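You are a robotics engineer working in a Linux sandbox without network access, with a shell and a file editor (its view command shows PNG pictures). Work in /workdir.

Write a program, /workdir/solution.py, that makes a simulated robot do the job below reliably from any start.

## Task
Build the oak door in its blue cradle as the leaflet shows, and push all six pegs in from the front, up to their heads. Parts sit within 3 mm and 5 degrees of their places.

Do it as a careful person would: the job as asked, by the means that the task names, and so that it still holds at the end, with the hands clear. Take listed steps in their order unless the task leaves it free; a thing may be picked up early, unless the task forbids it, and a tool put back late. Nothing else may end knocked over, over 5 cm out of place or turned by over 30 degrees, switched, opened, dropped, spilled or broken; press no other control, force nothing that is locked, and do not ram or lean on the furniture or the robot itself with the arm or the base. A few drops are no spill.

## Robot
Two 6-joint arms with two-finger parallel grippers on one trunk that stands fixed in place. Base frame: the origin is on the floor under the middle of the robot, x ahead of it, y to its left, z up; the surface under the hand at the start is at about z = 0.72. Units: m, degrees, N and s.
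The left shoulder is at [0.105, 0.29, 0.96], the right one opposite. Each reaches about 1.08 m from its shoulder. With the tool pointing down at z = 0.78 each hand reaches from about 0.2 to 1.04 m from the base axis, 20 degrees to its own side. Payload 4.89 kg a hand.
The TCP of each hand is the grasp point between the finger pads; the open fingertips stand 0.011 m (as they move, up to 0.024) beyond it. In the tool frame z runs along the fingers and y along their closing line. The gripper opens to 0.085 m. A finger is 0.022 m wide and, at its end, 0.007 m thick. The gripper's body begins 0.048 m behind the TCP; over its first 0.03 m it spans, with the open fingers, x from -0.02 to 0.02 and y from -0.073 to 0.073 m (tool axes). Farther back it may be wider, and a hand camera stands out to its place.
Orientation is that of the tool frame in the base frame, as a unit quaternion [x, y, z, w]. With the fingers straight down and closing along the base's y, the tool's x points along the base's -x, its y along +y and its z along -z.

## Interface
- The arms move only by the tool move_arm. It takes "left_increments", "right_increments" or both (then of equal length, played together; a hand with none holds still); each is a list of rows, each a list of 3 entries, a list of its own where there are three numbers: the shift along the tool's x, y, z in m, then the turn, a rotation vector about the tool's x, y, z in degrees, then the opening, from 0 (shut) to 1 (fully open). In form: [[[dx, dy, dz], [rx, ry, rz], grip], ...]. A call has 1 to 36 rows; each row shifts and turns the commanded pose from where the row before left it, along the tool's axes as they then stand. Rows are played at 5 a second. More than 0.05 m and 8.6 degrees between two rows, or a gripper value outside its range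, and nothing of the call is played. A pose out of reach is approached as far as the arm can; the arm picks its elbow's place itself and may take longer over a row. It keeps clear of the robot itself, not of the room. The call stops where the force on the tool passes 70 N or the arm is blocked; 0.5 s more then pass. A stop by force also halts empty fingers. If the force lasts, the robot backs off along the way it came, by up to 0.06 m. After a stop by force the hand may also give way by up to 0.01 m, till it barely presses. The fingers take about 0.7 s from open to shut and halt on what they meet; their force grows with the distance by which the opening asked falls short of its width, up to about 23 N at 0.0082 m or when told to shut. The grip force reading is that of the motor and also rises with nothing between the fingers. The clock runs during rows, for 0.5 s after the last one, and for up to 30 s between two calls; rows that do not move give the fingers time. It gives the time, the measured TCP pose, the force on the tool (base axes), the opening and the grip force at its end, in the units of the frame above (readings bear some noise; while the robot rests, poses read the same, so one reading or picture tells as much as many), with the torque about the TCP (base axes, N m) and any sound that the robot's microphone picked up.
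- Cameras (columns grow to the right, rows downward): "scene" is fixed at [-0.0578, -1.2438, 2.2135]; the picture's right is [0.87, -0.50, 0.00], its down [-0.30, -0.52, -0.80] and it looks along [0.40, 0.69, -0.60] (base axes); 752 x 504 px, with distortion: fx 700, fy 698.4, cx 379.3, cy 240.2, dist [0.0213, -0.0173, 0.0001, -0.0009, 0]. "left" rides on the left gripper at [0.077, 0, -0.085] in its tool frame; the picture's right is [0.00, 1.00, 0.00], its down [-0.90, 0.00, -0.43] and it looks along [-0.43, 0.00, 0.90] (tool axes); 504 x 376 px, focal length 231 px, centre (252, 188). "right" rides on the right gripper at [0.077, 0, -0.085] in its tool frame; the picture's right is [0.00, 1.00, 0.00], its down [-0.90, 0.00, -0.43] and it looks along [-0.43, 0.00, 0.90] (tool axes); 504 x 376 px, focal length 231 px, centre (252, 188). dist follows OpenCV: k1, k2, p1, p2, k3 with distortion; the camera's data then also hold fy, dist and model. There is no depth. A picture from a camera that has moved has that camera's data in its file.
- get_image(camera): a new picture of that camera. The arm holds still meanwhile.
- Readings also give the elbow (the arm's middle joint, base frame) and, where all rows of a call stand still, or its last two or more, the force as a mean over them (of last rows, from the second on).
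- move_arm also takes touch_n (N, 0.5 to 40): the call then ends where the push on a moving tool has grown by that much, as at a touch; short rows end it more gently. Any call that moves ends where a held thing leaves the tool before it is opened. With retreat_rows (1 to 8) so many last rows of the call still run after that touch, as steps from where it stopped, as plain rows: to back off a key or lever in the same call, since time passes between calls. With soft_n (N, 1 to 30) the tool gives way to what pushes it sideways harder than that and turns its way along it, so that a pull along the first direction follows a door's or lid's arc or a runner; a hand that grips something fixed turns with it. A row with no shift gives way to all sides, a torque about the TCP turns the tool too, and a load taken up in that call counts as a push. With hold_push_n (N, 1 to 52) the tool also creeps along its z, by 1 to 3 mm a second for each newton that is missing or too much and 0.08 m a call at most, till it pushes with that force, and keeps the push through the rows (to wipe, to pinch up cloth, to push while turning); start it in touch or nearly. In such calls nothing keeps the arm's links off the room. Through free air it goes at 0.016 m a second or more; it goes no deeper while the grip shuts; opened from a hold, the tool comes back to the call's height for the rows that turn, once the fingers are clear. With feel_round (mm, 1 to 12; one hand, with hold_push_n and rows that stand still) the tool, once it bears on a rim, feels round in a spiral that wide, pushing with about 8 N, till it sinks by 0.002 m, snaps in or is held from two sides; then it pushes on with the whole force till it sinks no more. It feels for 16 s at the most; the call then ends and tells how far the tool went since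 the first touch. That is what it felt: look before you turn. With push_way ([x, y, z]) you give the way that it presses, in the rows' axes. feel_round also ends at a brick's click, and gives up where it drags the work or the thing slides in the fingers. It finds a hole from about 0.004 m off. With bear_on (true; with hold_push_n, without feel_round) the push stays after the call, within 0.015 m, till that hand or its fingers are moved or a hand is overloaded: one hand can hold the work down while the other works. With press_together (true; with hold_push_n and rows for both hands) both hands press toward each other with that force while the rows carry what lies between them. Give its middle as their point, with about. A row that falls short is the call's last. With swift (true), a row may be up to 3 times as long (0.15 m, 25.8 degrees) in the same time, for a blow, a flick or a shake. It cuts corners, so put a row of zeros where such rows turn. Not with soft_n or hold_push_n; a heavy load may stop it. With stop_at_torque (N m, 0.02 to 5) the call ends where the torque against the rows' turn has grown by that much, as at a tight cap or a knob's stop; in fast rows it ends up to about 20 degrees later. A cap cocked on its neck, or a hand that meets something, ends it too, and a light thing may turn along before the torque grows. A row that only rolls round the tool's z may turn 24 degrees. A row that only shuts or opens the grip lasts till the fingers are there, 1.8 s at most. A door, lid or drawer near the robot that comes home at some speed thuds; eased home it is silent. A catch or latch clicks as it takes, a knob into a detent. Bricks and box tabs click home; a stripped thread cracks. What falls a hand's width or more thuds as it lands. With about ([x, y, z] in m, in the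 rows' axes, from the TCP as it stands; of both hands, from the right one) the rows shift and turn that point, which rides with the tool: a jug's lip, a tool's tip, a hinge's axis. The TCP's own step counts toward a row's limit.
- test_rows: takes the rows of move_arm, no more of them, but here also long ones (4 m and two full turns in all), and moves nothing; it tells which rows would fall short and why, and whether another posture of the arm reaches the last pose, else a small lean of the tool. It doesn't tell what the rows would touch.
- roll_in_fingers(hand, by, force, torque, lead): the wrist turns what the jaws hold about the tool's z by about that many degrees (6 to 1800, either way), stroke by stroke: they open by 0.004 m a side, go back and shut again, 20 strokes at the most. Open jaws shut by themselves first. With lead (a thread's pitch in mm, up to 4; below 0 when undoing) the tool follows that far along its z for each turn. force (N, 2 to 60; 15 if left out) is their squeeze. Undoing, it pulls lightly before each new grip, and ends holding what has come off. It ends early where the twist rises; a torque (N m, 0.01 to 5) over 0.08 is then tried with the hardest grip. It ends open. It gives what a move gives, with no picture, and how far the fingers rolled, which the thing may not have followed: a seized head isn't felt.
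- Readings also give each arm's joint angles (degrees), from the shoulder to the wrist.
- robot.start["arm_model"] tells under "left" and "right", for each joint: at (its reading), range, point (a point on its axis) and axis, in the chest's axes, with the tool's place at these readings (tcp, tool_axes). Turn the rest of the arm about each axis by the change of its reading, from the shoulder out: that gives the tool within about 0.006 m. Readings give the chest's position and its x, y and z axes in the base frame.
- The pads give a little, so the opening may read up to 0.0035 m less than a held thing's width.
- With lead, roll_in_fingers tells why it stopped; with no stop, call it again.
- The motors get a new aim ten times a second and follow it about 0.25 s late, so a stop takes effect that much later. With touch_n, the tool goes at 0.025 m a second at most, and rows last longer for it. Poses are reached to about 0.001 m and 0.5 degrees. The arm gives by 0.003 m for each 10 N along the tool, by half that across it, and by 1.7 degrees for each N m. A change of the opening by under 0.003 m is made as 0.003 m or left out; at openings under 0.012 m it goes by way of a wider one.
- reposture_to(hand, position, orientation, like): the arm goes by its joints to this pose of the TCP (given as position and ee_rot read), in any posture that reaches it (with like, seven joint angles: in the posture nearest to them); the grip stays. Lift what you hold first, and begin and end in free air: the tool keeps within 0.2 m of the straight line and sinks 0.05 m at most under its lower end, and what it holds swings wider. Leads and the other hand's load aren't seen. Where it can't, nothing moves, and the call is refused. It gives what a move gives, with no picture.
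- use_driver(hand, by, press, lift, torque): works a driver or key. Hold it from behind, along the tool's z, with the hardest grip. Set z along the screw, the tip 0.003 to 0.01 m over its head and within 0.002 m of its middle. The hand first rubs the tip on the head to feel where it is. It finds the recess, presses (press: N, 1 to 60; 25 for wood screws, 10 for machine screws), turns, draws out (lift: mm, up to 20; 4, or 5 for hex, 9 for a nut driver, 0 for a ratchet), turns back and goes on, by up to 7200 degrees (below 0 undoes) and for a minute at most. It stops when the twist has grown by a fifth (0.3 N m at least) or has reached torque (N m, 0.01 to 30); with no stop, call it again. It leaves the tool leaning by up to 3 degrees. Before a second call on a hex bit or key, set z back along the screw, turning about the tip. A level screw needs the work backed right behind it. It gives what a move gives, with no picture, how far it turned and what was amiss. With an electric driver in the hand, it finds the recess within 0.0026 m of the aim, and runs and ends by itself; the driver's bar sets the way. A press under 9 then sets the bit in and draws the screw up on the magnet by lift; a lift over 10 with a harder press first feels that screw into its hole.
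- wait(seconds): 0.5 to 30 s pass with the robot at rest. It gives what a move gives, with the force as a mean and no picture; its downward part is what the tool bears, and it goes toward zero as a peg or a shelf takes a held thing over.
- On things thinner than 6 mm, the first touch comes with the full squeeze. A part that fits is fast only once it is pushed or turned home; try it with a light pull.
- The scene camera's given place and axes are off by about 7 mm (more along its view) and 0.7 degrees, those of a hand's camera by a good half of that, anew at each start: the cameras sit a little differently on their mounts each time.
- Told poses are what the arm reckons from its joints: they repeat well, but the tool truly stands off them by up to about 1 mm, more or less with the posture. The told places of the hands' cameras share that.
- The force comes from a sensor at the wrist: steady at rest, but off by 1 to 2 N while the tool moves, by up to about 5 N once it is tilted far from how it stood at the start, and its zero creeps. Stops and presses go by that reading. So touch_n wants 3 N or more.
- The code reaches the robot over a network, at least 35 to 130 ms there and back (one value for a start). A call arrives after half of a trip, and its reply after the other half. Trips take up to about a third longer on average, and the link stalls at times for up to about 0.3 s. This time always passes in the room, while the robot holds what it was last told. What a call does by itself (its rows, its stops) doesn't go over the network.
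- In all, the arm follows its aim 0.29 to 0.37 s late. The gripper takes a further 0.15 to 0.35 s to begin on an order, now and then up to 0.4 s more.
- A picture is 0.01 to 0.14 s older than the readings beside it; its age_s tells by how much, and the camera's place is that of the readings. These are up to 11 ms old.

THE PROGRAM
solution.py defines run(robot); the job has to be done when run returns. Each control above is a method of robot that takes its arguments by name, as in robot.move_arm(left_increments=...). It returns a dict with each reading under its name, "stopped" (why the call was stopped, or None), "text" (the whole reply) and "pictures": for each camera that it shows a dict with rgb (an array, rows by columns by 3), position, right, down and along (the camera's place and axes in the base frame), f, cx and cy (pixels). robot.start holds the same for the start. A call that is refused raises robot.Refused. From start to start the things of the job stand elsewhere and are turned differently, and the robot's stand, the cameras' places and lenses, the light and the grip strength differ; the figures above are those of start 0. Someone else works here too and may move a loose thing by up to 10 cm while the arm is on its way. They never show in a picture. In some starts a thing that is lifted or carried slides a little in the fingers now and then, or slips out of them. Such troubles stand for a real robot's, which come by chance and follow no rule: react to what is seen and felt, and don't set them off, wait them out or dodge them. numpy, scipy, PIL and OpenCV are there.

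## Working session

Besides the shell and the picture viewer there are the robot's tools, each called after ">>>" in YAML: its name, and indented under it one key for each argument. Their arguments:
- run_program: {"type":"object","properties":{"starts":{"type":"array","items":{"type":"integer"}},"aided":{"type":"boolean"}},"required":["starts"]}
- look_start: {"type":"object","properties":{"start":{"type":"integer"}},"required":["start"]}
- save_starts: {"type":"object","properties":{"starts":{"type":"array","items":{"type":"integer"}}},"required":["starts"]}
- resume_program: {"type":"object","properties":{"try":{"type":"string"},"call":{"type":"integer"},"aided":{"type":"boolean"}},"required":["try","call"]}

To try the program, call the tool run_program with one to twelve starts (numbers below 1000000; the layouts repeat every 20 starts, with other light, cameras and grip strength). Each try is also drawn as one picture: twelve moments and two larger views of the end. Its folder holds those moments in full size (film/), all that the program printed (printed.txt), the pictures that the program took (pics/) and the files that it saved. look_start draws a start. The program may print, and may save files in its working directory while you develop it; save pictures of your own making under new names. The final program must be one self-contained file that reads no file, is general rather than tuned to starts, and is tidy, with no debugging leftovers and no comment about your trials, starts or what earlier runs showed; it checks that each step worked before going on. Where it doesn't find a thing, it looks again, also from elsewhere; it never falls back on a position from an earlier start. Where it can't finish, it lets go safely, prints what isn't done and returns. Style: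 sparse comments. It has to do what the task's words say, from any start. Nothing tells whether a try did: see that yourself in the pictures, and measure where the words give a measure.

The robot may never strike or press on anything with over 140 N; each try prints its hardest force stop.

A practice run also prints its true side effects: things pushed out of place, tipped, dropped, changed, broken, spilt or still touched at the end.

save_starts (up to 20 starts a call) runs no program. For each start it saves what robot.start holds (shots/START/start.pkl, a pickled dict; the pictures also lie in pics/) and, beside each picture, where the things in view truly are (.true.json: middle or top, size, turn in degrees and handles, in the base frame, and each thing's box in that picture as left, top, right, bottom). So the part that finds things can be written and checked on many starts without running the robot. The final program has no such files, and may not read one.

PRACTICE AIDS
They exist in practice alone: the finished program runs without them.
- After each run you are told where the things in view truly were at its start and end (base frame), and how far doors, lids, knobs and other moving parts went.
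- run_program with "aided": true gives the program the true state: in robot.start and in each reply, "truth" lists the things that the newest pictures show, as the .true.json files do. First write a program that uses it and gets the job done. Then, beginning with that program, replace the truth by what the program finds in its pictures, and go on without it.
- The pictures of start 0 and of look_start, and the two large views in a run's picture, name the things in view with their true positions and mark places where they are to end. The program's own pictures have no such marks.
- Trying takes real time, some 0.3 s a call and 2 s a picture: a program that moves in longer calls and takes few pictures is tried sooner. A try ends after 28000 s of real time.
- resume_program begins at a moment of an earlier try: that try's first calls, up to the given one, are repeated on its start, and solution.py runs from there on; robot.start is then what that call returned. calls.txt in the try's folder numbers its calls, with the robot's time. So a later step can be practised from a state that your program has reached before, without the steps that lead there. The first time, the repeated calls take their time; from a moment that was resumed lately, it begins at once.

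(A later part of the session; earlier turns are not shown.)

View /workdir/v/a.png

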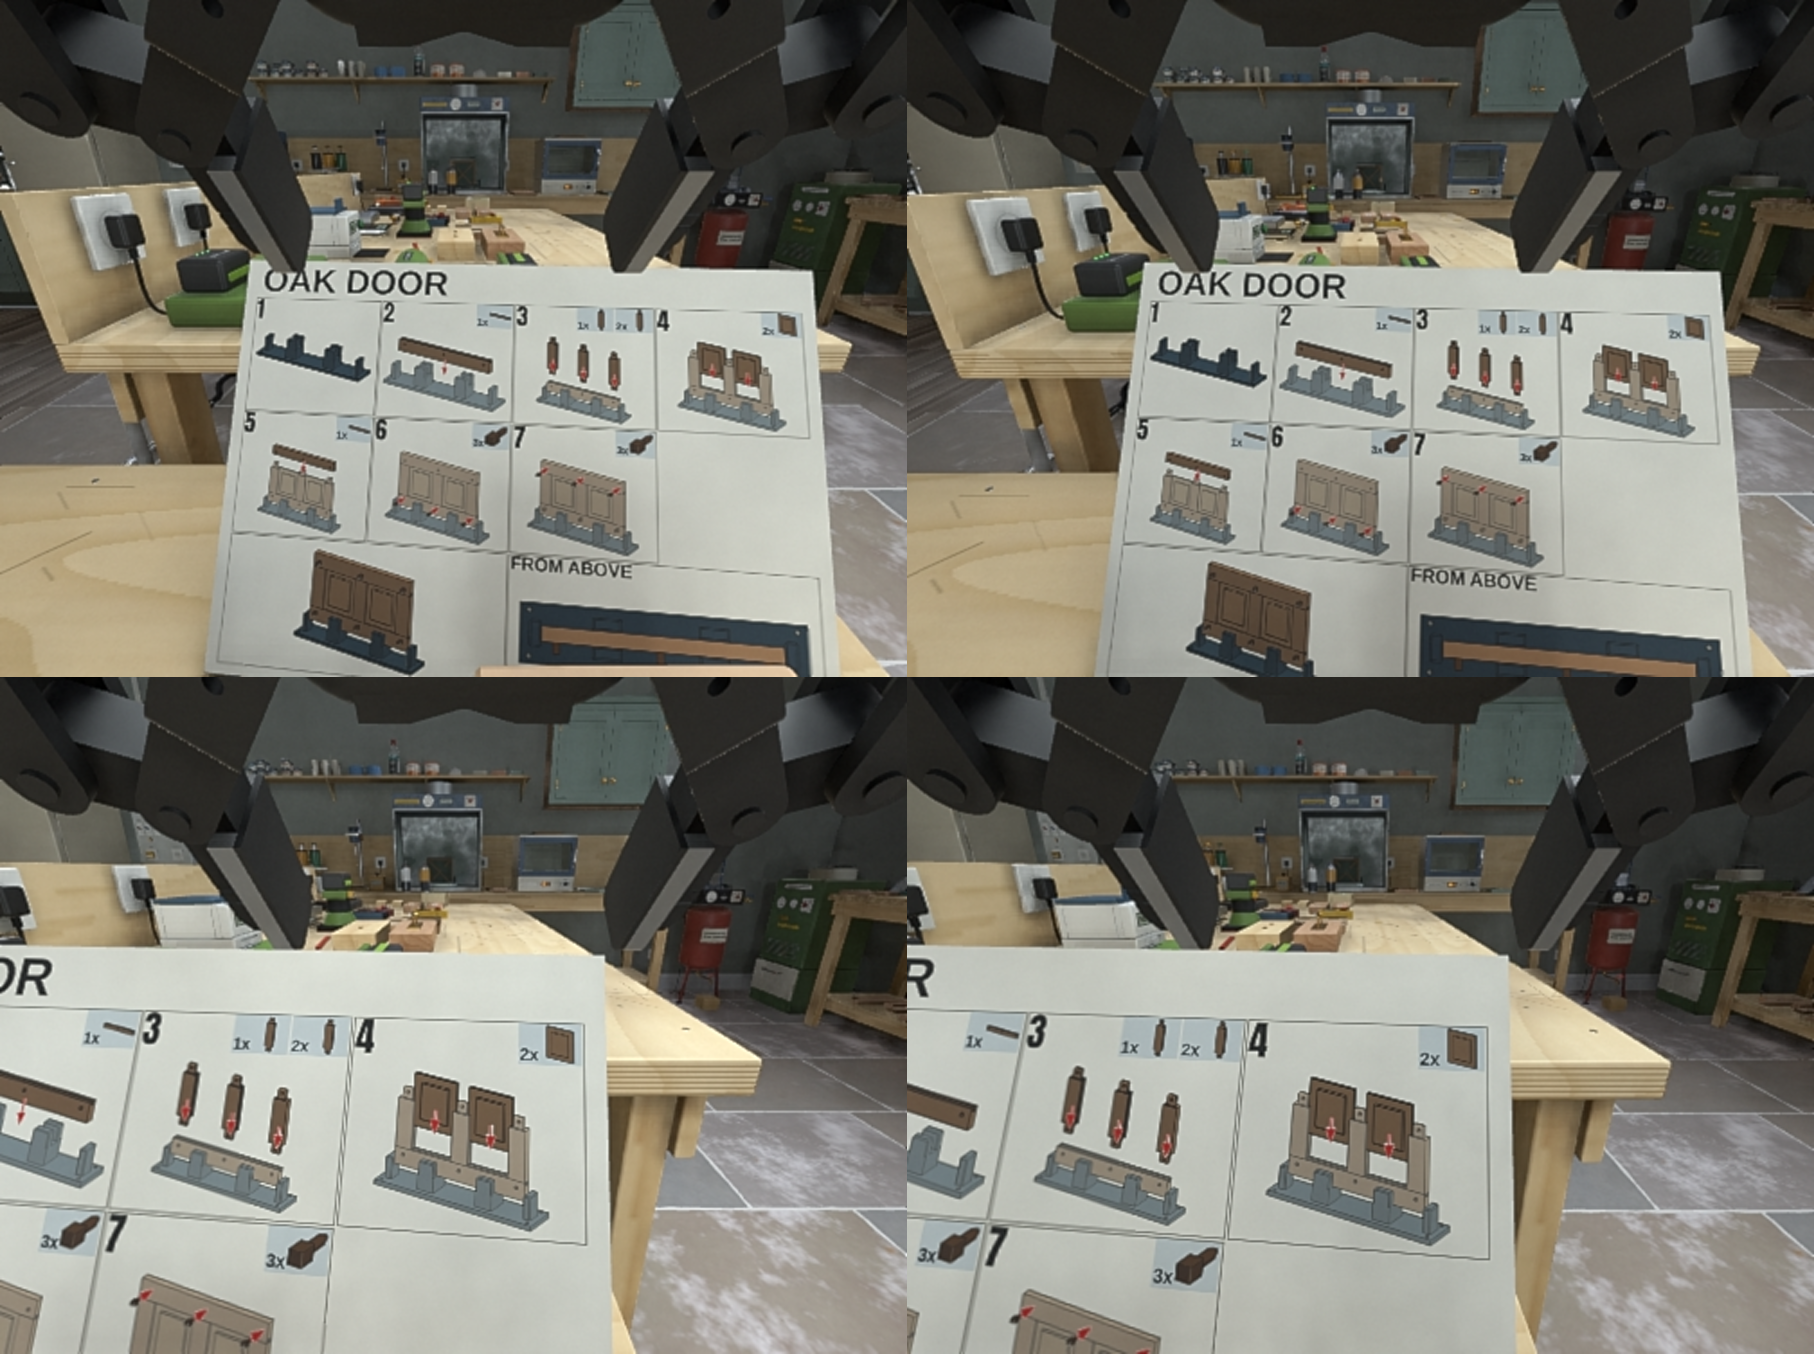

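View /workdir/v/b.png

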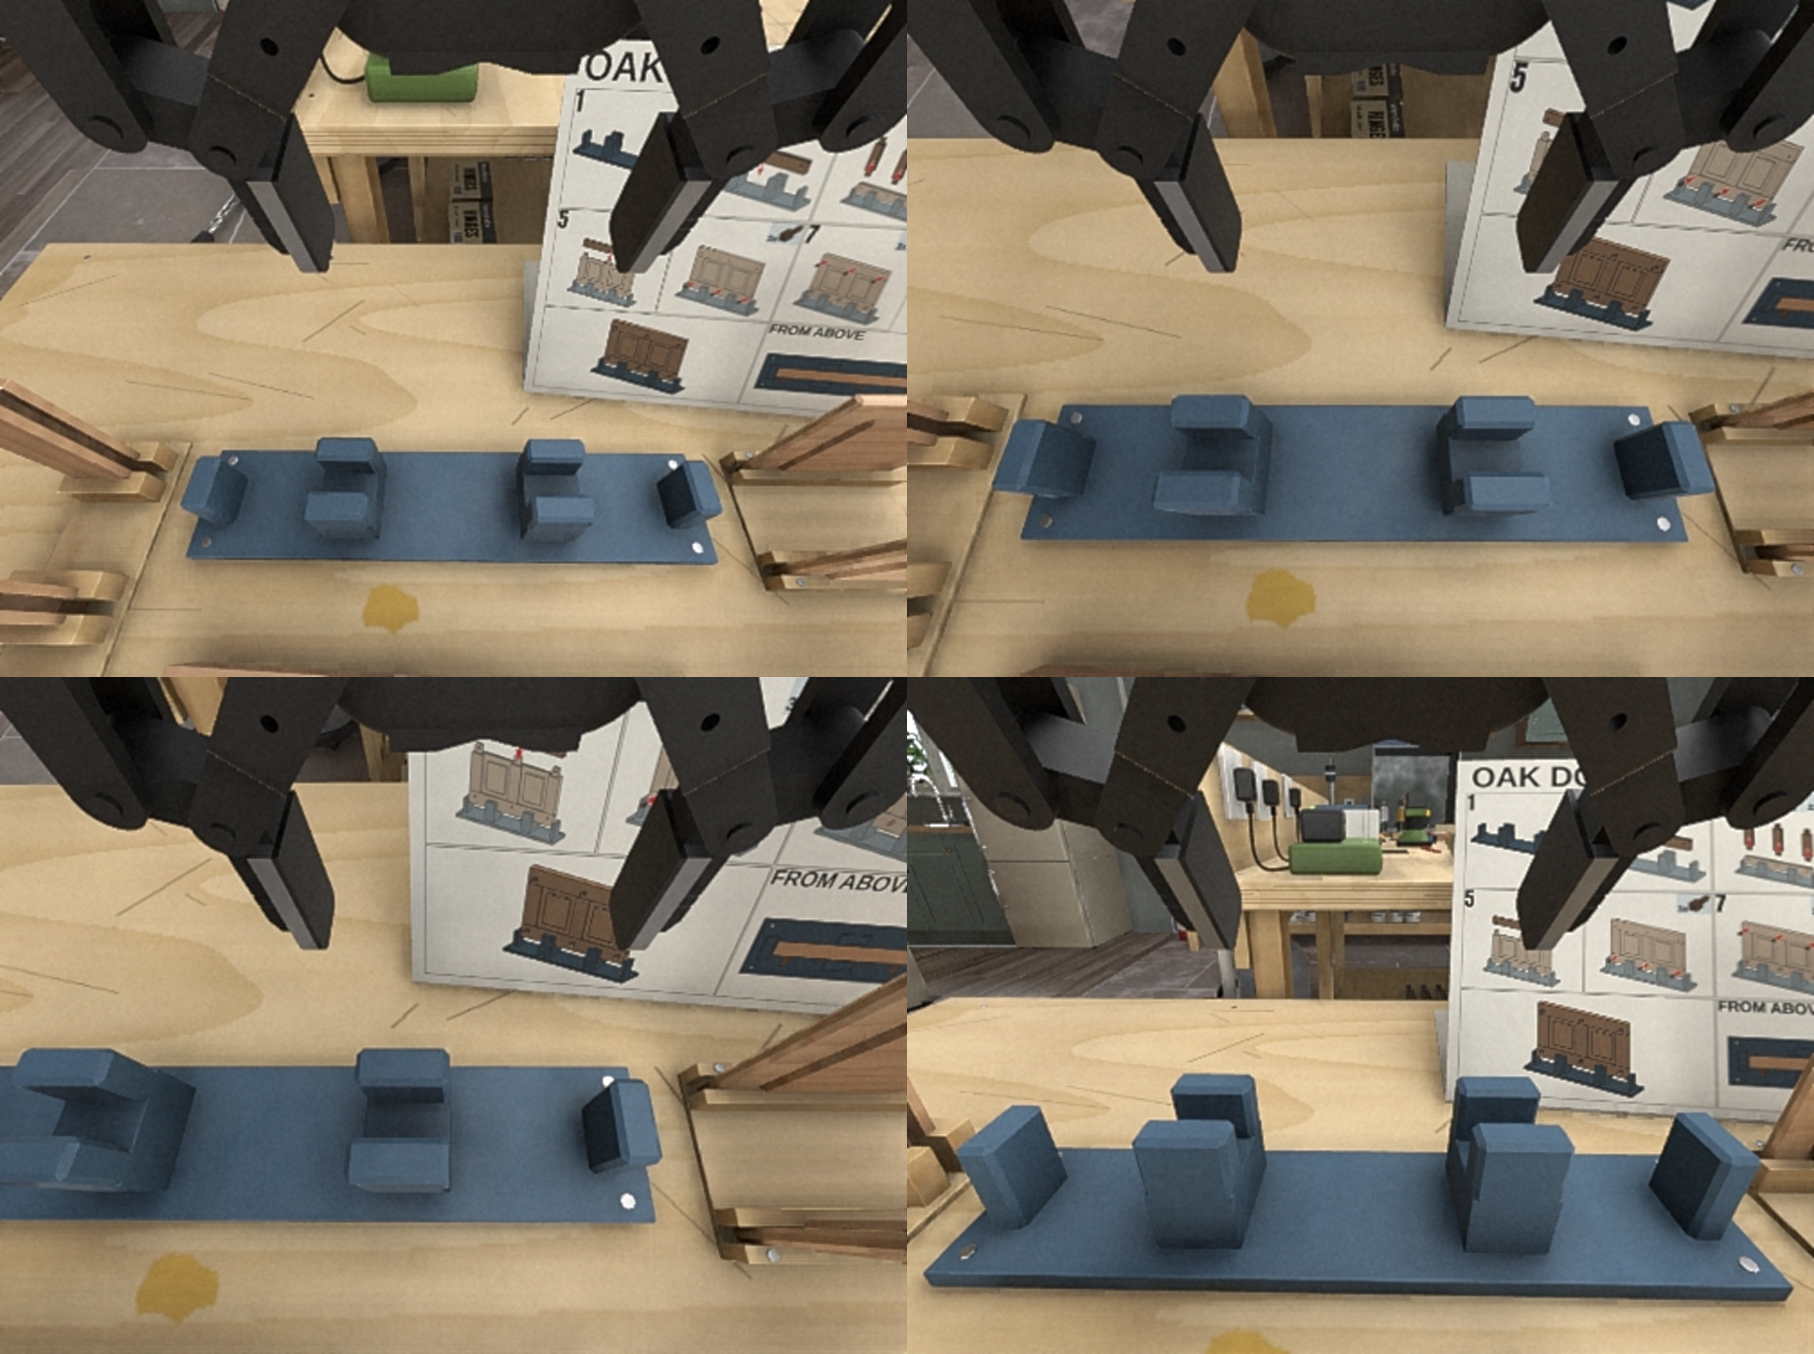

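```bash
cd /workdir; cat > dev/kin.py <<'EOF'
import numpy as np
from scipy.spatial.transform import Rotation as Rot
DOWN = np.array([[-1.,0,0],[0,1,0],[0,0,-1]])
def rz(a): return Rot.from_euler('z',a,degrees=True).as_matrix()
def ry(a): return Rot.from_euler('y',a,degrees=True).as_matrix()
def rx(a): return Rot.from_euler('x',a,degrees=True).as_matrix()
def tool(yaw=0,pitch=0,roll=0):
    return rz(yaw)@ry(-pitch)@DOWN@rz(roll)
def ik(side,p,R,flip=False):
    """returns q1,q2,q4,q5,q6,q7, stretch margin"""
    s=1 if side=='left' else -1
    M=np.diag([1,s,1.])
    p=M@np.asarray(p,float); z=M@R[:,2]; x=M@R[:,0]
    W=p-0.242*z-[0.06,0.42,0.96]
    r=np.hypot(W[0],W[1])
    psi=np.arctan2(W[1],W[0])+np.arcsin(0.134/r)
    h=np.array([np.cos(psi),np.sin(psi),0]); n=np.array([np.sin(psi),-np.cos(psi),0])
    a=np.cross(n,z); sn=np.linalg.norm(a); a=a/sn
    if flip: a=-a
    u=W@h-0.1*(a@h); v=W[2]-0.1*a[2]
    d=np.hypot(u,v); margin=0.817-d
    c=np.clip((d*d-0.425**2-0.392**2)/(2*0.425*0.392),-1,1)
    q4=np.arccos(c)
    q2=np.arctan2(u,v)-np.arctan2(0.392*np.sin(q4),0.425+0.392*c)
    q5=q2+q4+np.arctan2(a[2],a@h)
    q6=np.arctan2(np.cross(n,z)@a,n@z)
    q7=np.arctan2(np.cross(-a,x)@(-z),(-a)@x)
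    return np.degrees([-psi,q2,q4,q5,q6,q7]),margin
if __name__=='__main__':
    print(ik('left',[0.6322,0.4766,1.024],tool()),[-19.1,11.3,95,106.3,90,-19.1])
    print(ik('right',[0.7,0,1.1],tool(0,35)),[28.2, 24.5, 80.5, 136.7, 105.7, 23.7])
    print(ik('left',[0.8336,0.34,0.9144],tool(0,40)),[-4.9, 35.6, 97.6, 172.8, 87.1, -3.5])
    print(ik('right',[1.0446,-0.09,1.0143],tool(0,45)),[13.2, 72.5, 13.2, 129.7, 99.0, 9.4])
EOF
python3 dev/kin.py
python3 - <<'EOF'
import sys; sys.path.insert(0,'dev')
from kin import *
import pickle
for s in range(20):
    st=pickle.load(open(f'shots/{s}/start.pkl','rb'))
    print(s,[ (c,'dist' in st['pictures'][c]) for c in st['pictures']],end=' ')
print()
offs=sorted({(0,0),(-.05,-.25),(-.05,-.05),(0,-.1),(0,-.5),(-.15,.05),(-.05,-.15),(0,-.2)})
def best(p,kind):
    out=[]
    for side in ['left','right']:
        row=[]
        for l in [0,15,30,45,60]:
            if kind=='x':
                m=max(ik(side,p,rx(sg*l)@tool(90))[1] for sg in (1,-1))
            else:
                m=ik(side,p,tool(0,l))[1]
            row.append(int(m*1000))
        out.append(row)
    return out
for o in offs:
    print('off',o); o=np.array([*o,0])
    for nm,p,k in [('top stile',[.89,.335,1.01],'x'),('panelL',[.89,.415,1.08],'x'),('panelR',[.89,.255,1.08],'x'),('panel pick',[.92,.03,.85],'x'),('panel lift',[.92,.03,.92],'x'),('rail R x',[.89,.18,1.0],'x'),('rail R y',[.89,.18,.97],'y'),('rail L y',[.89,.49,.97],'y'),('rail pick y',[.91,.64,.93],'y'),('peg R',[.86,.18,.97],'y'),('peg pick',[.72,-.075,.755],'y')]:
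        print('  %-12s'%nm,best(np.array(p)+o,k))
EOF
```

```text
(array([-19.12561824,  11.28140758,  95.13541086, 106.41681844,
        90.        , -19.12561824]), np.float64(0.26521715178732364)) [-19.1, 11.3, 95, 106.3, 90, -19.1]
(array([ 28.13802355,  24.49258994,  80.44716305, 136.63312835,
       105.69384546,  23.65751985]), np.float64(0.19283183775520207)) [28.2, 24.5, 80.5, 136.7, 105.7, 23.7]
(array([ -5.0412505 ,  35.62242811,  97.87469065, 173.38780889,
        86.76200277,  -3.86594099]), np.float64(0.27974934172614085)) [-4.9, 35.6, 97.6, 172.8, 87.1, -3.5]
(array([ 13.300537  ,  72.25914352,  13.91232881, 130.39264382,
        99.36226548,   9.48981962]), np.float64(0.006004007131223399)) [13.2, 72.5, 13.2, 129.7, 99.0, 9.4]
0 [('scene', True), ('right', False), ('left', False)] 1 [('scene', True), ('right', False), ('left', False)] 2 [('scene', True), ('right', False), ('left', False)] 3 [('scene', True), ('right', False), ('left', False)] 4 [('scene', True), ('right', False), ('left', False)] 5 [('scene', True), ('right', False), ('left', False)] 6 [('scene', True), ('right', False), ('left', False)] 7 [('scene', True), ('right', False), ('left', False)] 8 [('scene', True), ('right', False), ('left', False)] 9 [('scene', True), ('right', False), ('left', False)] 10 [('scene', True), ('right', False), ('left', False)] 11 [('scene', True), ('right', False), ('left', False)] 12 [('scene', True), ('right', False), ('left', False)] 13 [('scene', True), ('right', False), ('left', False)] 14 [('scene', True), ('right', False), ('left', False)] 15 [('scene', True), ('right', False), ('left', False)] 16 [('scene', True), ('right', False), ('left', False)] 17 [('scene', True), ('right', False), ('left', False)] 18 [('scene', True), ('right', False), ('left', False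)] 19 [('scene', True), ('right', False), ('left', False)] 
off (-0.15, 0.05)
  top stile    [[178, 179, 179, 176, 172], [-172, -120, -73, -33, -10]]
  panelL       [[143, 151, 160, 169, 179], [-254, -200, -149, -106, -78]]
  panelR       [[136, 145, 154, 162, 162], [-139, -89, -41, 1, 31]]
  panel pick   [[128, 155, 179, 196, 207], [47, 84, 117, 141, 155]]
  panel lift   [[111, 139, 165, 186, 202], [32, 70, 105, 134, 153]]
  rail R x     [[160, 176, 192, 204, 210], [-60, -14, 30, 68, 92]]
  rail R y     [[172, 239, 300, 348, 375], [-51, -2, 40, 72, 86]]
  rail L y     [[187, 254, 318, 371, 403], [-281, -242, -208, -183, -173]]
  rail pick y  [[144, 207, 265, 311, 335], [-406, -372, -342, -320, -313]]
  peg R        [[199, 266, 327, 376, 404], [-30, 17, 59, 91, 105]]
  peg pick     [[252, 297, 330, 343, 329], [284, 332, 367, 380, 366]]
off (-0.05, -0.25)
  top stile    [[23, 49, 74, 97, 116], [-52, -16, 18, 50, 75]]
  panelL       [[20, 40, 61, 80, 96], [-121, -80, -40, -3, 26]]
  panelR       [[-36, -5, 26, 57, 84], [-41, -8, 23, 54, 82]]
  panel pick   [[-115, -76, -41, -15, -4], [81, 95, 106, 112, 112]]
  panel lift   [[-128, -87, -50, -21, -4], [65, 80, 93, 102, 105]]
  rail R x     [[-41, -6, 27, 58, 82], [21, 48, 74, 97, 117]]
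  rail R y     [[-32, 24, 75, 112, 131], [31, 93, 148, 190, 211]]
  rail L y     [[83, 149, 209, 256, 282], [-130, -78, -33, 0, 13]]
  rail pick y  [[95, 163, 223, 268, 291], [-235, -189, -149, -121, -112]]
  peg R        [[-8, 48, 98, 136, 154], [57, 119, 174, 216, 237]]
  peg pick     [[-37, 0, 28, 42, 34], [313, 374, 421, 444, 437]]
off (-0.05, -0.15)
  top stile    [[55, 73, 91, 107, 117], [-108, -67, -27, 6, 31]]
  panelL       [[43, 55, 67, 78, 83], [-180, -135, -91, -52, -24]]
  panelR       [[1, 26, 51, 76, 97], [-89, -51, -13, 22, 51]]
  panel pick   [[-57, -21, 9, 32, 44], [52, 73, 91, 105, 112]]
  panel lift   [[-70, -34, 0, 26, 44], [37, 59, 79, 95, 106]]
  rail R x     [[4, 34, 63, 89, 110], [-22, 11, 43, 72, 95]]
  rail R y     [[14, 75, 129, 169, 190], [-12, 45, 97, 136, 155]]
  rail L y     [[98, 166, 228, 277, 305], [-195, -147, -105, -75, -62]]
  rail pick y  [[93, 160, 220, 266, 290], [-307, -264, -227, -201, -192]]
  peg R        [[40, 100, 154, 195, 215], [12, 70, 122, 160, 179]]
  peg pick     [[38, 79, 110, 124, 116], [289, 348, 392, 413, 405]]
off (-0.05, -0.05)
  top stile    [[76, 86, 96, 103, 103], [-170, -124, -82, -46, -23]]
  panelL       [[55, 58, 61, 63, 59], [-245, -196, -150, -110, -83]]
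  panelR       [[30, 47, 65, 81, 93], [-144, -101, -59, -21, 7]]
  panel pick   [[-5, 24, 51, 71, 83], [12, 40, 64, 83, 95]]
  panel lift   [[-19, 11, 39, 63, 81], [-1, 27, 53, 75, 91]]
  rail R x     [[42, 65, 87, 106, 121], [-73, -35, 1, 34, 58]]
  rail R y     [[52, 116, 173, 217, 240], [-64, -9, 38, 74, 91]]
  rail L y     [[102, 170, 233, 282, 311], [-266, -221, -182, -153, -141]]
  rail pick y  [[79, 144, 203, 249, 272], [-383, -342, -308, -283, -276]]
  peg R        [[79, 143, 200, 244, 268], [-41, 13, 61, 97, 113]]
  peg pick     [[109, 153, 186, 202, 193], [251, 306, 347, 366, 358]]
off (0, -0.5)
  top stile    [[-135, -96, -59, -27, -3], [4, 23, 42, 58, 70]]
  panelL       [[-118, -82, -47, -14, 13], [-47, -22, 2, 27, 48]]
  panelR       [[-204, -161, -120, -83, -55], [-4, 8, 21, 34, 41]]
  panel pick   [[-321, -275, -236, -208, -198], [54, 57, 58, 56, 52]]
  panel lift   [[-331, -284, -242, -211, -197], [39, 43, 46, 47, 47]]
  rail R x     [[-225, -181, -139, -104, -83], [38, 45, 51, 54, 51]]
  rail R y     [[-218, -168, -124, -93, -79], [49, 116, 177, 224, 251]]
  rail L y     [[-45, 14, 66, 106, 126], [-37, 23, 76, 116, 137]]
  rail pick y  [[4, 67, 122, 162, 181], [-116, -61, -14, 19, 33]]
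  peg R        [[-196, -147, -104, -73, -59], [77, 145, 206, 254, 281]]
  peg pick     [[-270, -237, -212, -199, -203], [251, 311, 360, 387, 384]]
off (0, -0.2)
  top stile    [[-3, 17, 37, 56, 70], [-119, -81, -46, -14, 9]]
  panelL       [[-10, 4, 20, 35, 45], [-186, -145, -105, -68, -40]]
  panelR       [[-58, -31, -3, 22, 45], [-103, -70, -36, -4, 22]]
  panel pick   [[-126, -90, -59, -35, -23], [20, 37, 51, 60, 64]]
  panel lift   [[-138, -101, -68, -40, -24], [5, 23, 38, 51, 58]]
  rail R x     [[-59, -28, 1, 29, 50], [-42, -13, 14, 39, 60]]
  rail R y     [[-50, 9, 61, 100, 120], [-32, 27, 81, 121, 142]]
  rail L y     [[45, 112, 172, 219, 245], [-198, -148, -103, -71, -57]]
  rail pick y  [[47, 114, 173, 218, 241], [-304, -259, -219, -192, -182]]
  peg R        [[-24, 34, 86, 125, 145], [-6, 53, 107, 147, 168]]
  peg pick     [[-32, 8, 39, 54, 48], [253, 313, 359, 382, 378]]
off (0, -0.1)
  top stile    [[21, 35, 48, 59, 64], [-175, -134, -94, -60, -37]]
  panelL       [[5, 13, 20, 27, 27], [-247, -202, -158, -120, -93]]
  panelR       [[-25, -5, 14, 34, 50], [-153, -115, -76, -41, -13]]
  panel pick   [[-73, -42, -14, 6, 18], [-12, 11, 31, 46, 55]]
  panel lift   [[-86, -54, -24, 0, 16], [-26, -2, 20, 38, 51]]
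  rail R x     [[-18, 6, 30, 52, 69], [-87, -53, -20, 9, 32]]
  rail R y     [[-9, 53, 108, 150, 172], [-78, -21, 29, 66, 85]]
  rail L y     [[54, 122, 183, 231, 259], [-264, -217, -175, -145, -132]]
  rail pick y  [[39, 105, 164, 209, 232], [-377, -334, -297, -271, -262]]
  peg R        [[17, 79, 135, 177, 199], [-54, 3, 53, 90, 108]]
  peg pick     [[37, 82, 115, 131, 125], [224, 282, 325, 346, 341]]
off (0, 0)
  top stile    [[36, 42, 47, 49, 45], [-238, -193, -150, -115, -93]]
  panelL       [[11, 14, 17, 21, 25], [-312, -264, -218, -179, -153]]
  panelR       [[-2, 9, 22, 33, 39], [-210, -167, -125, -88, -60]]
  panel pick   [[-28, -2, 20, 37, 48], [-54, -24, 0, 20, 31]]
  panel lift   [[-41, -15, 9, 29, 44], [-67, -37, -9, 13, 29]]
  rail R x     [[12, 30, 47, 62, 72], [-140, -101, -64, -31, -9]]
  rail R y     [[22, 87, 145, 189, 214], [-132, -78, -30, 4, 20]]
  rail L y     [[52, 119, 181, 229, 257], [-335, -290, -251, -223, -211]]
  rail pick y  [[20, 85, 142, 186, 208], [-452, -412, -377, -353, -345]]
  peg R        [[50, 115, 173, 218, 242], [-108, -55, -8, 26, 42]]
  peg pick     [[101, 150, 186, 203, 197], [183, 237, 277, 297, 291]]
```

```bash
cd /workdir; sed -n '/^def ik/,/^if __name__/p' dev/kin.py | head -n -1 > /tmp/ik.txt
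cat > dev/base1.py <<'EOF'
import numpy as np, cv2, pickle
from scipy.spatial.transform import Rotation as Rot

DOWN = np.array([[-1.,0,0],[0,1,0],[0,0,-1]])
CAM_P = np.array([0.077,0,-0.085])
def rz(a): return Rot.from_euler('z',a,degrees=True).as_matrix()
def ry(a): return Rot.from_euler('y',a,degrees=True).as_matrix()
def rx(a): return Rot.from_euler('x',a,degrees=True).as_matrix()
def tool(yaw=0,pitch=0,roll=0):
    return rz(yaw)@ry(-pitch)@DOWN@rz(roll)
EOF
cat /tmp/ik.txt >> dev/base1.py
cat >> dev/base1.py <<'EOF'
class Arm:
    def __init__(s, robot, side):
        s.robot=robot; s.side=side; s.take(robot.start); s.grip=min(1.0,s.width/0.085); s.cp=s.p; s.cR=s.R
    def take(s,r):
        s.last=r
        s.p=np.array(r[s.side+'_position']); s.R=Rot.from_quat(r[s.side+'_ee_rot']).as_matrix()
        s.f=np.array(r[s.side+'_contact_force']); s.width=r[s.side+'_gripper_width']
        s.q=r[s.side+'_joint angles']; s.t=np.array(r[s.side+'_wrist_torque'])
    def rows(s,p,R,grip,step=0.04,turn=7):
        rv=Rot.from_matrix(s.cR.T@R).as_rotvec(degrees=True)
        n=max(1,int(np.ceil(max(np.linalg.norm(p-s.cp)/step,np.linalg.norm(rv)/turn))))
        out=[];Rc=s.cR
        for i in range(n):
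            out.append([list(map(float,Rc.T@(p-s.cp)/n)),list(map(float,rv/n)),float(grip)])
            Rc=Rc@Rot.from_rotvec(rv/n,degrees=True).as_matrix()
        return out
    def go(s,p=None,R=None,grip=None,step=0.04,turn=7,still=0,track=False,**kw):
        p=s.cp if p is None else np.array(p,float); R=s.cR if R is None else R
        if grip is not None: s.grip=grip
        rows=s.rows(p,R,s.grip,step,turn)+[[[0,0,0],[0,0,0],float(s.grip)]]*still
        for i in range(0,len(rows),36):
            r=s.robot.move_arm(**{s.side+'_increments':rows[i:i+36]},**kw); s.take(r)
            if r['stopped']: break
        s.cp,s.cR=(p,R) if track and not r['stopped'] else (s.p,s.R)
        print(s.side[0],np.round(p,4),'err',np.round((s.p-p)*1000,1),np.round(Rot.from_matrix(s.R@R.T).as_rotvec(degrees=True),2),'f',s.f,'t',s.t,'w',s.width,r['stopped'] or '')
        return r
    def view(s,name,t,d,R,row=140):
        a=np.radians(25.5)+np.arctan((row-188)/231.4)
        c=np.array(t)-d*(R@[-np.sin(a),0,np.cos(a)])
        p=c-R@CAM_P
        q,m=ik(s.side,p,R)
        if m<0.005 or abs(q[5])>170: print('skip',name,q,m); return
        z=max(p[2],s.p[2],1.03)
        if np.linalg.norm(p-s.p)>0.05 or np.abs(R-s.R).max()>0.2:
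            s.go([s.p[0],s.p[1],z]); s.go([p[0],p[1],z],R)
        s.go(p,R,still=2); s.shot(name)
    def shot(s,name):
        r=s.robot.get_image(camera=s.side)
        pic=r['pictures'][s.side]
        SH[name]=dict(pic=pic,p=np.array(r[s.side+'_position']),R=Rot.from_quat(r[s.side+'_ee_rot']).as_matrix(),side=s.side,w=s.width)
        return pic
SH={}
EOF
cat dev/base1.py > solution.py; cat >> solution.py <<'EOF'
def run(robot):
    L=Arm(robot,'left'); R=Arm(robot,'right')
    print('tracked')
    for i in range(3):
        L.go([0.6,0.4,1.08],tool(30,20),track=True); L.go([0.5,0.55,1.05],tool(-20,0),track=True)
    L.go(track=True); L.go(track=True); L.go(still=4,track=True)
    for i in range(4): L.go(L.cp+[0.0003,0,0],track=True)
    L.cp,L.cR=L.p,L.R
    print('measured')
    for i in range(2):
        L.go([0.6,0.4,1.08],tool(30,20),still=3); L.go([0.5,0.55,1.05],tool(-20,0),still=3)
    R.go([0.5,-0.3,1.1])
    L.view('rail_f',[0.56,0.69,0.89],0.17,tool(0,50))
    L.view('rail_t0',[0.56,0.69,0.91],0.15,tool(0,-14))
    L.view('rail_t1',[0.66,0.69,0.91],0.15,tool(0,-14))
    L.view('rail_t2',[0.76,0.69,0.91],0.15,tool(0,-14))
    L.view('rail_s',[0.66,0.69,0.86],0.24,tool(80,35))
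    L.view('rail_s1',[0.56,0.69,0.89],0.16,tool(50,40))
    L.view('rail_o',[0.66,0.69,0.86],0.24,tool(-80,35))
    L.view('st0',[0.617,0.467,0.765],0.15,tool(0,-14))
    L.view('st1',[0.62,0.62,0.765],0.27,tool(0,-14))
    L.view('st2',[0.614,0.31,0.765],0.15,tool(0,-14))
    L.view('st3',[0.614,0.31,0.765],0.15,tool(60,20))
    L.view('st4',[0.617,0.467,0.765],0.25,tool(0,15))
    for i,(yw,pt) in enumerate([(0,-14),(0,30),(90,0),(-90,0),(50,25),(-50,25),(150,-10)]):
        L.view(f'cr{i}',[0.74,0.385,0.77],0.27,tool(yw,pt))
    L.view('crs0',[0.74,0.305,0.77],0.17,tool(90,20))
    L.view('crs1',[0.74,0.305,0.78],0.16,tool(0,-14))
    L.view('crs2',[0.74,0.20,0.78],0.2,tool(-30,0))
    L.view('pan_s',[0.73,0.08,0.83],0.24,tool(-90,30))
    L.go([L.p[0],L.p[1],1.1]); L.go([0.5,0.5,1.1],tool())
    R.view('pan_f',[0.69,0.08,0.82],0.2,tool(0,45))
    R.view('pan_t',[0.73,0.08,0.87],0.17,tool(0,-14))
    R.view('pan_s2',[0.73,0.08,0.83],0.2,tool(90,35))
    R.view('peg_f',[0.58,0.07,0.753],0.15,tool(0,40))
    R.view('peg_t',[0.575,0.07,0.753],0.15,tool(0,-14))
    R.view('peg_s',[0.575,-0.025,0.753],0.14,tool(80,30))
    pickle.dump(SH,open('shots_b.pkl','wb'))
EOF
```

```text
(no output)
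```

>>> run_program:
  starts: [5]

```text
start 5: the program crashed; ended at 40 s after 22 calls; force stops 0; side effects: none; picture: runs/003_start5/film.png
truly, at the start (base frame, m): grooved door stile middle [0.617, 0.467, 0.742], turned -91.0 degrees; grooved door stile middle [0.525, 0.415, 0.742], turned -75.0 degrees; end door rail middle [0.56, 0.69, 0.823], turned -90.0 degrees; centre door rail middle [0.76, 0.69, 0.823], turned -90.0 degrees; end door rail middle [0.66, 0.69, 0.823], turned -90.0 degrees; raised door panel middle [0.69, 0.08, 0.798], turned -90.0 degrees; raised door panel middle [0.77, 0.08, 0.798], turned -90.0 degrees; square headed peg middle [0.591, 0.165, 0.753], turned -90.0 degrees; square headed peg middle [0.591, 0.127, 0.753], turned -90.0 degrees; square headed peg middle [0.591, 0.089, 0.753], turned -90.0 degrees; square headed peg middle [0.591, 0.051, 0.753], turned -90.0 degrees; square headed peg middle [0.591, 0.013, 0.753], turned -90.0 degrees; square headed peg middle [0.591, -0.025, 0.753], turned -90.0 degrees
truly, at the end (base frame, m): grooved door stile middle [0.617, 0.467, 0.742], turned -91.0 degrees; grooved door stile middle [0.525, 0.415, 0.742], turned -75.0 degrees; end door rail middle [0.56, 0.69, 0.823], turned -90.0 degrees; centre door rail middle [0.76, 0.69, 0.823], turned -90.0 degrees; end door rail middle [0.66, 0.69, 0.823], turned -90.0 degrees; raised door panel middle [0.69, 0.08, 0.798], turned -90.0 degrees; raised door panel middle [0.77, 0.08, 0.798], turned -90.0 degrees; square headed peg middle [0.591, 0.165, 0.753], turned -90.0 degrees; square headed peg middle [0.591, 0.127, 0.753], turned -90.0 degrees; square headed peg middle [0.591, 0.089, 0.753], turned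 -90.0 degrees; square headed peg middle [0.591, 0.051, 0.753], turned -90.0 degrees; square headed peg middle [0.591, 0.013, 0.753], turned -90.0 degrees; square headed peg middle [0.591, -0.025, 0.753], turned -90.0 degrees
 f [-0.3 -0.5 -0.2] t [ 0.08 -0.04  0.  ] w 0.0853 
l [0.5  0.55 1.05] err [-0.1  0.1  0. ] [-0.04 -0.23  0.3 ] f [-0.4 -0.9  0. ] t [ 0.13 -0.05  0.01] w 0.0853 
l [0.5  0.55 1.05] err [-0.1  0.1  0. ] [-0.04 -0.23  0.3 ] f [ 0.  -0.8 -0.1] t [ 0.12 -0.02  0.  ] w 0.0853 
l [0.5  0.55 1.05] err [-0.1  0.1  0. ] [-0.04 -0.23  0.3 ] f [ 0.3 -0.9 -0.4] t [0.14 0.03 0.  ] w 0.0853 
l [0.5003 0.55   1.05  ] err [-0.4  0.1  0. ] [-0.04 -0.23  0.3 ] f [ 0.1 -0.9 -0.1] t [0.13 0.01 0.  ] w 0.0853 
l [0.5006 0.55   1.05  ] err [ 0.9 -0.1  0.1] [-0.02 -0.11  0.3 ] f [-0.2 -0.9 -0.2] t [ 0.12 -0.04  0.01] w 0.0853 
l [0.5009 0.55   1.05  ] err [0.5 0.  0.2] [-0.04 -0.23  0.3 ] f [-0.3 -0.5 -0.2] t [ 0.07 -0.05  0.  ] w 0.0853 
l [0.5012 0.55   1.05  ] err [0.2 0.  0.1] [-0.04 -0.23  0.3 ] f [-0.5 -0.9 -0.4] t [ 0.13 -0.08  0.01] w 0.0853 
measured
l [0.6  0.4  1.08] err [-0.7 -0.3 -0.3] [-0.04 -0.03 -0.36] f [-0.8  0.7  0.4] t [-0.11 -0.04 -0.06] w 0.0853 
l [0.5  0.55 1.05] err [-0.1 -0.4  0.7] [0.27 0.19 0.42] f [-1.  -0.9  0. ] t [ 0.12 -0.14 -0.01] w 0.0853 
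l [0.6  0.4  1.08] err [-0.9 -0.3  0.6] [-0.24 -0.33 -0.16] f [-0.8  0.7  0.6] t [-0.1  -0.04 -0.05] w 0.0853 
l [0.5  0.55 1.05] err [-0.3  0.2  0.3] [0.13 0.09 0.08] f [-1.  -1.   0.5] t [ 0.14 -0.15 -0.01] w 0.0853 
r [ 0.5 -0.3  1.1] err [-0.8 -0.6  0.2] [0.11 0.   0.  ] f [-0.1  0.   0.4] t [-0.01 -0.01  0.  ] w 0.0853 
l [0.4997 0.5502 1.0503] err [ 0.2 -0.3  0. ] [0. 0. 0.] f [-0.5 -1.  -0.2] t [ 0.14 -0.06 -0.01] w 0.0853 
l [0.5221 0.69   1.0503] err [0.6 0.4 0. ] [-0.1   0.46 -0.05] f [-0.5  0.1  0.9] t [-0.03  0.13  0.  ] w 0.0853 
l [0.5221 0.69   0.9695] err [-0.3 -0.3 -0.4] [-0.21 -0.31 -0.1 ] f [-0.9  0.9  1.6] t [-0.11  0.18 -0.07] w 0.0853 
Traceback (most recent call last):
  File "solution.py", line 85, in run
    L.view('rail_f',[0.56,0.69,0.89],0.17,tool(0,50))
    ~~~~~~^^^^^^^^^^^^^^^^^^^^^^^^^^^^^^^^^^^^^^^^^^^
  File "solution.py", line 66, in view
    s.go(p,R,still=2); s.shot(name)
                       ~~~~~~^^^^^^
  File "solution.py", line 70, in shot
    SH[name]=dict(pic=pic,p=np.array(r[s.side+'_position']),R=Rot.from_quat(r[s.side+'_ee_rot']).as_matrix(),side=s.side,w=s.width)
                                     ~^^^^^^^^^^^^^^^^^^^^
KeyError: 'left_position'
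```

```bash
cd /workdir; head -9 runs/003_start5/printed.txt; sed -i "s/p=np.array(r\[s.side+'_position'\]),R=Rot.from_quat(r\[s.side+'_ee_rot'\]).as_matrix(),/p=s.p,R=s.R,/" solution.py dev/base1.py
python3 - <<'EOF'
s=open('/workdir/solution.py').read()
a=s.index("    print('tracked')"); b=s.index("    R.go([0.5,-0.3,1.1])")
s=s[:a]+s[b:]
s=s.replace("still=0,track=False","still=0,track=True")
open('/workdir/solution.py','w').write(s)
s=open('/workdir/dev/base1.py').read().replace("still=0,track=False","still=0,track=True")
open('/workdir/dev/base1.py','w').write(s)
EOF
```

```text
tracked
l [0.6  0.4  1.08] err [-0.1 -0.1  0. ] [ 0.25  0.03 -0.05] f [-0.6  0.2  0.2] t [-0.02 -0.03 -0.03] w 0.0853 
l [0.5  0.55 1.05] err [ 0.3 -0.1 -0.1] [-0.04 -0.23 -0.04] f [-1.  -0.4 -0.3] t [ 0.05 -0.15  0.  ] w 0.0853 
l [0.6  0.4  1.08] err [ 0.2 -0.1  0.3] [-0.2  -0.09 -0.02] f [-0.5  0.3  0.7] t [-0.08 -0.01 -0.04] w 0.0853 
l [0.5  0.55 1.05] err [-0.1 -0.5 -0.1] [-0.38 -0.17 -0.15] f [ 0.2 -0.8  0.4] t [ 0.12  0.03 -0.01] w 0.0853 
l [0.6  0.4  1.08] err [0.4 0.3 0.4] [ 0.04 -0.14  0.01] f [-0.5  0.2  0. ] t [-0.03 -0.03 -0.02] w 0.0853 
l [0.5  0.55 1.05] err [-0.2 -0.3  0.4] [-0.17 -0.32  0.19] f [-0.3 -0.5 -0.2] t [ 0.08 -0.04  0.  ] w 0.0853 
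l [0.5  0.55 1.05] err [-0.1  0.1  0. ] [-0.04 -0.23  0.3 ] f [-0.4 -0.9  0. ] t [ 0.13 -0.05  0.01] w 0.0853 
l [0.5  0.55 1.05] err [-0.1  0.1  0. ] [-0.04 -0.23  0.3 ] f [ 0.  -0.8 -0.1] t [ 0.12 -0.02  0.  ] w 0.0853 
```

>>> run_program:
  starts: [5]
  aided: true

```text
start 5: the program ran to its end; ended at 178 s after 115 calls; force stops 1, the hardest at 77 N; side effects: none; picture: runs/004_start5/film.png
truly, at the start (base frame, m): grooved door stile middle [0.617, 0.467, 0.742], turned -91.0 degrees; grooved door stile middle [0.525, 0.415, 0.742], turned -75.0 degrees; end door rail middle [0.56, 0.69, 0.823], turned -90.0 degrees; centre door rail middle [0.76, 0.69, 0.823], turned -90.0 degrees; end door rail middle [0.66, 0.69, 0.823], turned -90.0 degrees; raised door panel middle [0.69, 0.08, 0.798], turned -90.0 degrees; raised door panel middle [0.77, 0.08, 0.798], turned -90.0 degrees; square headed peg middle [0.591, 0.165, 0.753], turned -90.0 degrees; square headed peg middle [0.591, 0.127, 0.753], turned -90.0 degrees; square headed peg middle [0.591, 0.089, 0.753], turned -90.0 degrees; square headed peg middle [0.591, 0.051, 0.753], turned -90.0 degrees; square headed peg middle [0.591, 0.013, 0.753], turned -90.0 degrees; square headed peg middle [0.591, -0.025, 0.753], turned -90.0 degrees
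truly, at the end (base frame, m): grooved door stile middle [0.617, 0.467, 0.742], turned -91.0 degrees; grooved door stile middle [0.525, 0.415, 0.742], turned -75.0 degrees; end door rail middle [0.56, 0.69, 0.823], turned -90.0 degrees; centre door rail middle [0.76, 0.69, 0.823], turned -90.0 degrees; end door rail middle [0.66, 0.69, 0.823], turned -90.0 degrees; raised door panel middle [0.69, 0.08, 0.798], turned -90.0 degrees; raised door panel middle [0.77, 0.08, 0.798], turned -90.0 degrees; square headed peg middle [0.591, 0.165, 0.753], turned -90.0 degrees; square headed peg middle [0.591, 0.127, 0.753], turned -90.0 degrees; square headed peg middle [0.591, 0.089, 0.753], turned -90.0 degrees; square headed peg middle [0.591, 0.051, 0.753], turned -90.0 degrees; square headed peg middle [0.591, 0.013, 0.753], turned -90.0 degrees; square headed peg middle [0.591, -0.025, 0.753], turned -90.0 degrees; door leaflet middle [0.958, 0.169, 0.853], turned -93.0 degrees
892] err [3.4 2.6 1.4] [-0.7  -0.41  1.29] f [-0.6 -0.1  0.3] t [ 0.02 -0.1   0.01] w 0.0853 
l [0.7688 0.1879 1.03  ] err [2.6 3.8 1.2] [-0.7  -0.41  1.29] f [-0.5 -0.3 -1.5] t [ 0.04 -0.07 -0.01] w 0.0853 
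l [0.73   0.1369 1.03  ] err [3.7 3.4 2.1] [-0.51 -0.26  0.91] f [-1.1 -0.1  0. ] t [-0.01 -0.14  0.1 ] w 0.0853 
l [0.73   0.1369 0.9682] err [4.1 2.1 2.3] [-0.51 -0.22  1.07] f [-1.   0.1  0.1] t [-0.04 -0.12  0.09] w 0.0853 
l [0.7341 0.139  1.1   ] err [3.5 4.2 2. ] [-0.51 -0.22  1.07] f [-0.7 -1.1 -0.1] t [ 0.09 -0.09  0.06] w 0.0853 
l [0.5 0.5 1.1] err [-3.8  0.  -3.4] [-1.03 -0.46  1.26] f [-0.2 -0.9 -0.1] t [ 0.14 -0.04  0.  ] w 0.0853 
r [ 0.499  -0.3004  1.0996] err [-0.5 -0.4  0.1] [0. 0. 0.] f [-0.3 -0.1  0.8] t [ 0.01 -0.03  0.  ] w 0.0853 
r [0.6335 0.08   1.0996] err [-1.2 -0.4 -0.4] [-0.06 -0.03 -0.15] f [ 0.6 -0.1  0.2] t [0.06 0.05 0.02] w 0.0853 
r [0.6335 0.08   0.918 ] err [-1.3 -0.2 -0.3] [ 0.04 -0.13 -0.11] f [ 0.5 -0.6 -0.4] t [ 0.1  -0.01  0.07] w 0.0853 
skip pan_t [24.25915554 73.99085911  0.         61.18448376 84.29554446 23.6184543 ] -0.0382605073942236
r [0.6322 0.0798 1.03  ] err [-1.1 -0.6 -0.6] [ 0.04 -0.13 -0.11] f [ 0.3 -0.3 -0.1] t [ 0.08 -0.03  0.02] w 0.0853 
r [0.73   0.0414 1.03  ] err [-0.7 -0.4 -0.2] [ 0.08 -0.    0.  ] f [ 0.  -1.4  0.2] t [ 0.09 -0.04  0.01] w 0.0853 
r [0.73   0.0414 0.9363] err [-0.2  0.  -0.8] [ 0.23 -0.    0.  ] f [ 0.8 -1.6  0.9] t [0.05 0.05 0.08] w 0.0853 
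r [0.7298 0.0414 1.03  ] err [-0.5 -0.5 -1.1] [ 0.08 -0.    0.  ] f [ 0.3 -1.5 -1.3] t [ 0.21 -0.01  0.03] w 0.0853 
r [0.5726 0.07   1.03  ] err [-0.7 -0.2 -0.7] [-0.32 -0.24 -0.12] f [ 0.8 -0.1  0.7] t [0.06 0.13 0.01] w 0.0853 
r [0.5726 0.07   0.826 ] err [-1.1 -0.5 -0.7] [-0.32 -0.24 -0.12] f [-0.3 -0.4  0.5] t [ 0.08 -0.03  0.03] w 0.0853 
r [0.5715 0.0695 1.03  ] err [-1.5 -0.6 -0.9] [0.11 0.12 0.04] f [ 0.6  0.1 -0.1] t [ 0.03  0.02 -0.02] w 0.0853 
r [0.6297 0.07   1.03  ] err [-1.8  0.1  0.4] [-0.13 -0.33 -0.1 ] f [-0.6  0.5  0.6] t [-0.08 -0.09  0.02] w 0.0853 
r [0.6297 0.07   0.8019] err [-1.2  0.3 -0.7] [-0.01 -0.11 -0.11] f [-0.4  0.6  0.8] t [-0.1  -0.09  0.03] w 0.0853 
r [0.6285 0.0703 1.03  ] err [-1.7 -0.6 -1.2] [-0.01 -0.22 -0.11] f [-0.5  0.7  0. ] t [-0.12 -0.06  0.03] w 0.0853 
r [ 0.5771 -0.0129  1.03  ] err [-1.6  0.5 -0.9] [-0.15 -0.19 -0.22] f [ 1.  -1.  -0.3] t [0.09 0.08 0.09] w 0.0853 
r [ 0.5771 -0.0129  0.819 ] err [-1.  -0.3 -1.2] [-0.22 -0.1  -0.2 ] f [ 0.4 -1.9  0.3] t [0.16 0.01 0.07] w 0.0853
```

```bash
cd /workdir; grep -n -i -B2 -A3 -E "stop|skip|force" runs/004_start5/printed.txt | cut -c1-330 | head -50
cat > dev/show.py <<'EOF'
import sys,pickle,cv2,numpy as np
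def tile(ims,cols):
    h=max(i.shape[0] for i in ims); w=max(i.shape[1] for i in ims)
    ims=[cv2.copyMakeBorder(i,0,h-i.shape[0],0,w-i.shape[1],cv2.BORDER_CONSTANT) for i in ims]
    while len(ims)%cols: ims.append(np.zeros_like(ims[0]))
    return np.vstack([np.hstack(ims[i:i+cols]) for i in range(0,len(ims),cols)])
if __name__=='__main__':
    S=pickle.load(open(sys.argv[1],'rb')); out=sys.argv[2]; sc=float(sys.argv[3]); cols=int(sys.argv[4])
    ims=[]
    for a in sys.argv[5:]:
        n,*crop=a.split(':')
        im=S[n]['pic']['rgb'][:,:,::-1]
        x0,y0,x1,y1=map(int,crop[0].split(',')) if crop else (0,0,504,290)
        im=cv2.resize(im[y0:y1,x0:x1],None,fx=sc,fy=sc,interpolation=cv2.INTER_CUBIC)
        im=cv2.rotate(im,cv2.ROTATE_180).copy()
        cv2.putText(im,n,(5,20),0,0.7,(0,255,255),2); ims.append(im)
    cv2.imwrite(out,tile(ims,cols))
EOF
python3 -c "
import pickle; print(list(pickle.load(open('runs/004_start5/shots_b.pkl','rb'))))"
python3 dev/show.py runs/004_start5/shots_b.pkl v/a.png 1.9 2 rail_f rail_t0 rail_t1 rail_s rail_s1 rail_o
```

```text
63-l [0.7948 0.305  1.03  ] err [-104.1   93.1  -73.1] [ -14.6   -18.49 -160.74] f [-0.2 -0.2 -0.4] t [ 0.01 -0.03  0.02] w 0.0853 
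64-l [0.7948 0.305  0.8389] err [-131.2   46.1  -65.7] [ -14.6   -18.49 -160.74] f [-0.6  0.1  0.2] t [ 0.   -0.08  0.01] w 0.0853 
65:l [0.6636 0.3511 1.03  ] err [  23.2    5.1 -230.8] [ -21.14  -15.48 -163.94] f [-3.5  0.4 -1.8] t [ 0.1  -0.09 -0.07] w 0.0853 stopped in row 4 (left hand): the force on the tool passed its limit at 77 N (the readings are from after the stop); the commanded pose is now the measured one
66-l [0.7654 0.1853 1.03  ] err [3.2 3.9 1.1] [-0.67 -0.29  1.18] f [-0.7  0.1 -1. ] t [ 0.   -0.09  0.01] w 0.0853 
67-l [0.7654 0.1853 0.8892] err [3.4 2.6 1.4] [-0.7  -0.41  1.29] f [-0.6 -0.1  0.3] t [ 0.02 -0.1   0.01] w 0.0853 
68-l [0.7688 0.1879 1.03  ] err [2.6 3.8 1.2] [-0.7  -0.41  1.29] f [-0.5 -0.3 -1.5] t [ 0.04 -0.07 -0.01] w 0.0853 
--
74-r [0.6335 0.08   1.0996] err [-1.2 -0.4 -0.4] [-0.06 -0.03 -0.15] f [ 0.6 -0.1  0.2] t [0.06 0.05 0.02] w 0.0853 
75-r [0.6335 0.08   0.918 ] err [-1.3 -0.2 -0.3] [ 0.04 -0.13 -0.11] f [ 0.5 -0.6 -0.4] t [ 0.1  -0.01  0.07] w 0.0853 
76:skip pan_t [24.25915554 73.99085911  0.         61.18448376 84.29554446 23.6184543 ] -0.0382605073942236
77-r [0.6322 0.0798 1.03  ] err [-1.1 -0.6 -0.6] [ 0.04 -0.13 -0.11] f [ 0.3 -0.3 -0.1] t [ 0.08 -0.03  0.02] w 0.0853 
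78-r [0.73   0.0414 1.03  ] err [-0.7 -0.4 -0.2] [ 0.08 -0.    0.  ] f [ 0.  -1.4  0.2] t [ 0.09 -0.04  0.01] w 0.0853 
79-r [0.73   0.0414 0.9363] err [-0.2  0.  -0.8] [ 0.23 -0.    0.  ] f [ 0.8 -1.6  0.9] t [0.05 0.05 0.08] w 0.0853 
['rail_f', 'rail_t0', 'rail_t1', 'rail_t2', 'rail_s', 'rail_s1', 'rail_o', 'st0', 'st1', 'st2', 'st3', 'st4', 'cr0', 'cr1', 'cr2', 'cr3', 'cr4', 'cr5', 'cr6', 'crs0', 'crs1', 'crs2', 'pan_s', 'pan_f', 'pan_s2', 'peg_f', 'peg_t', 'peg_s']
```

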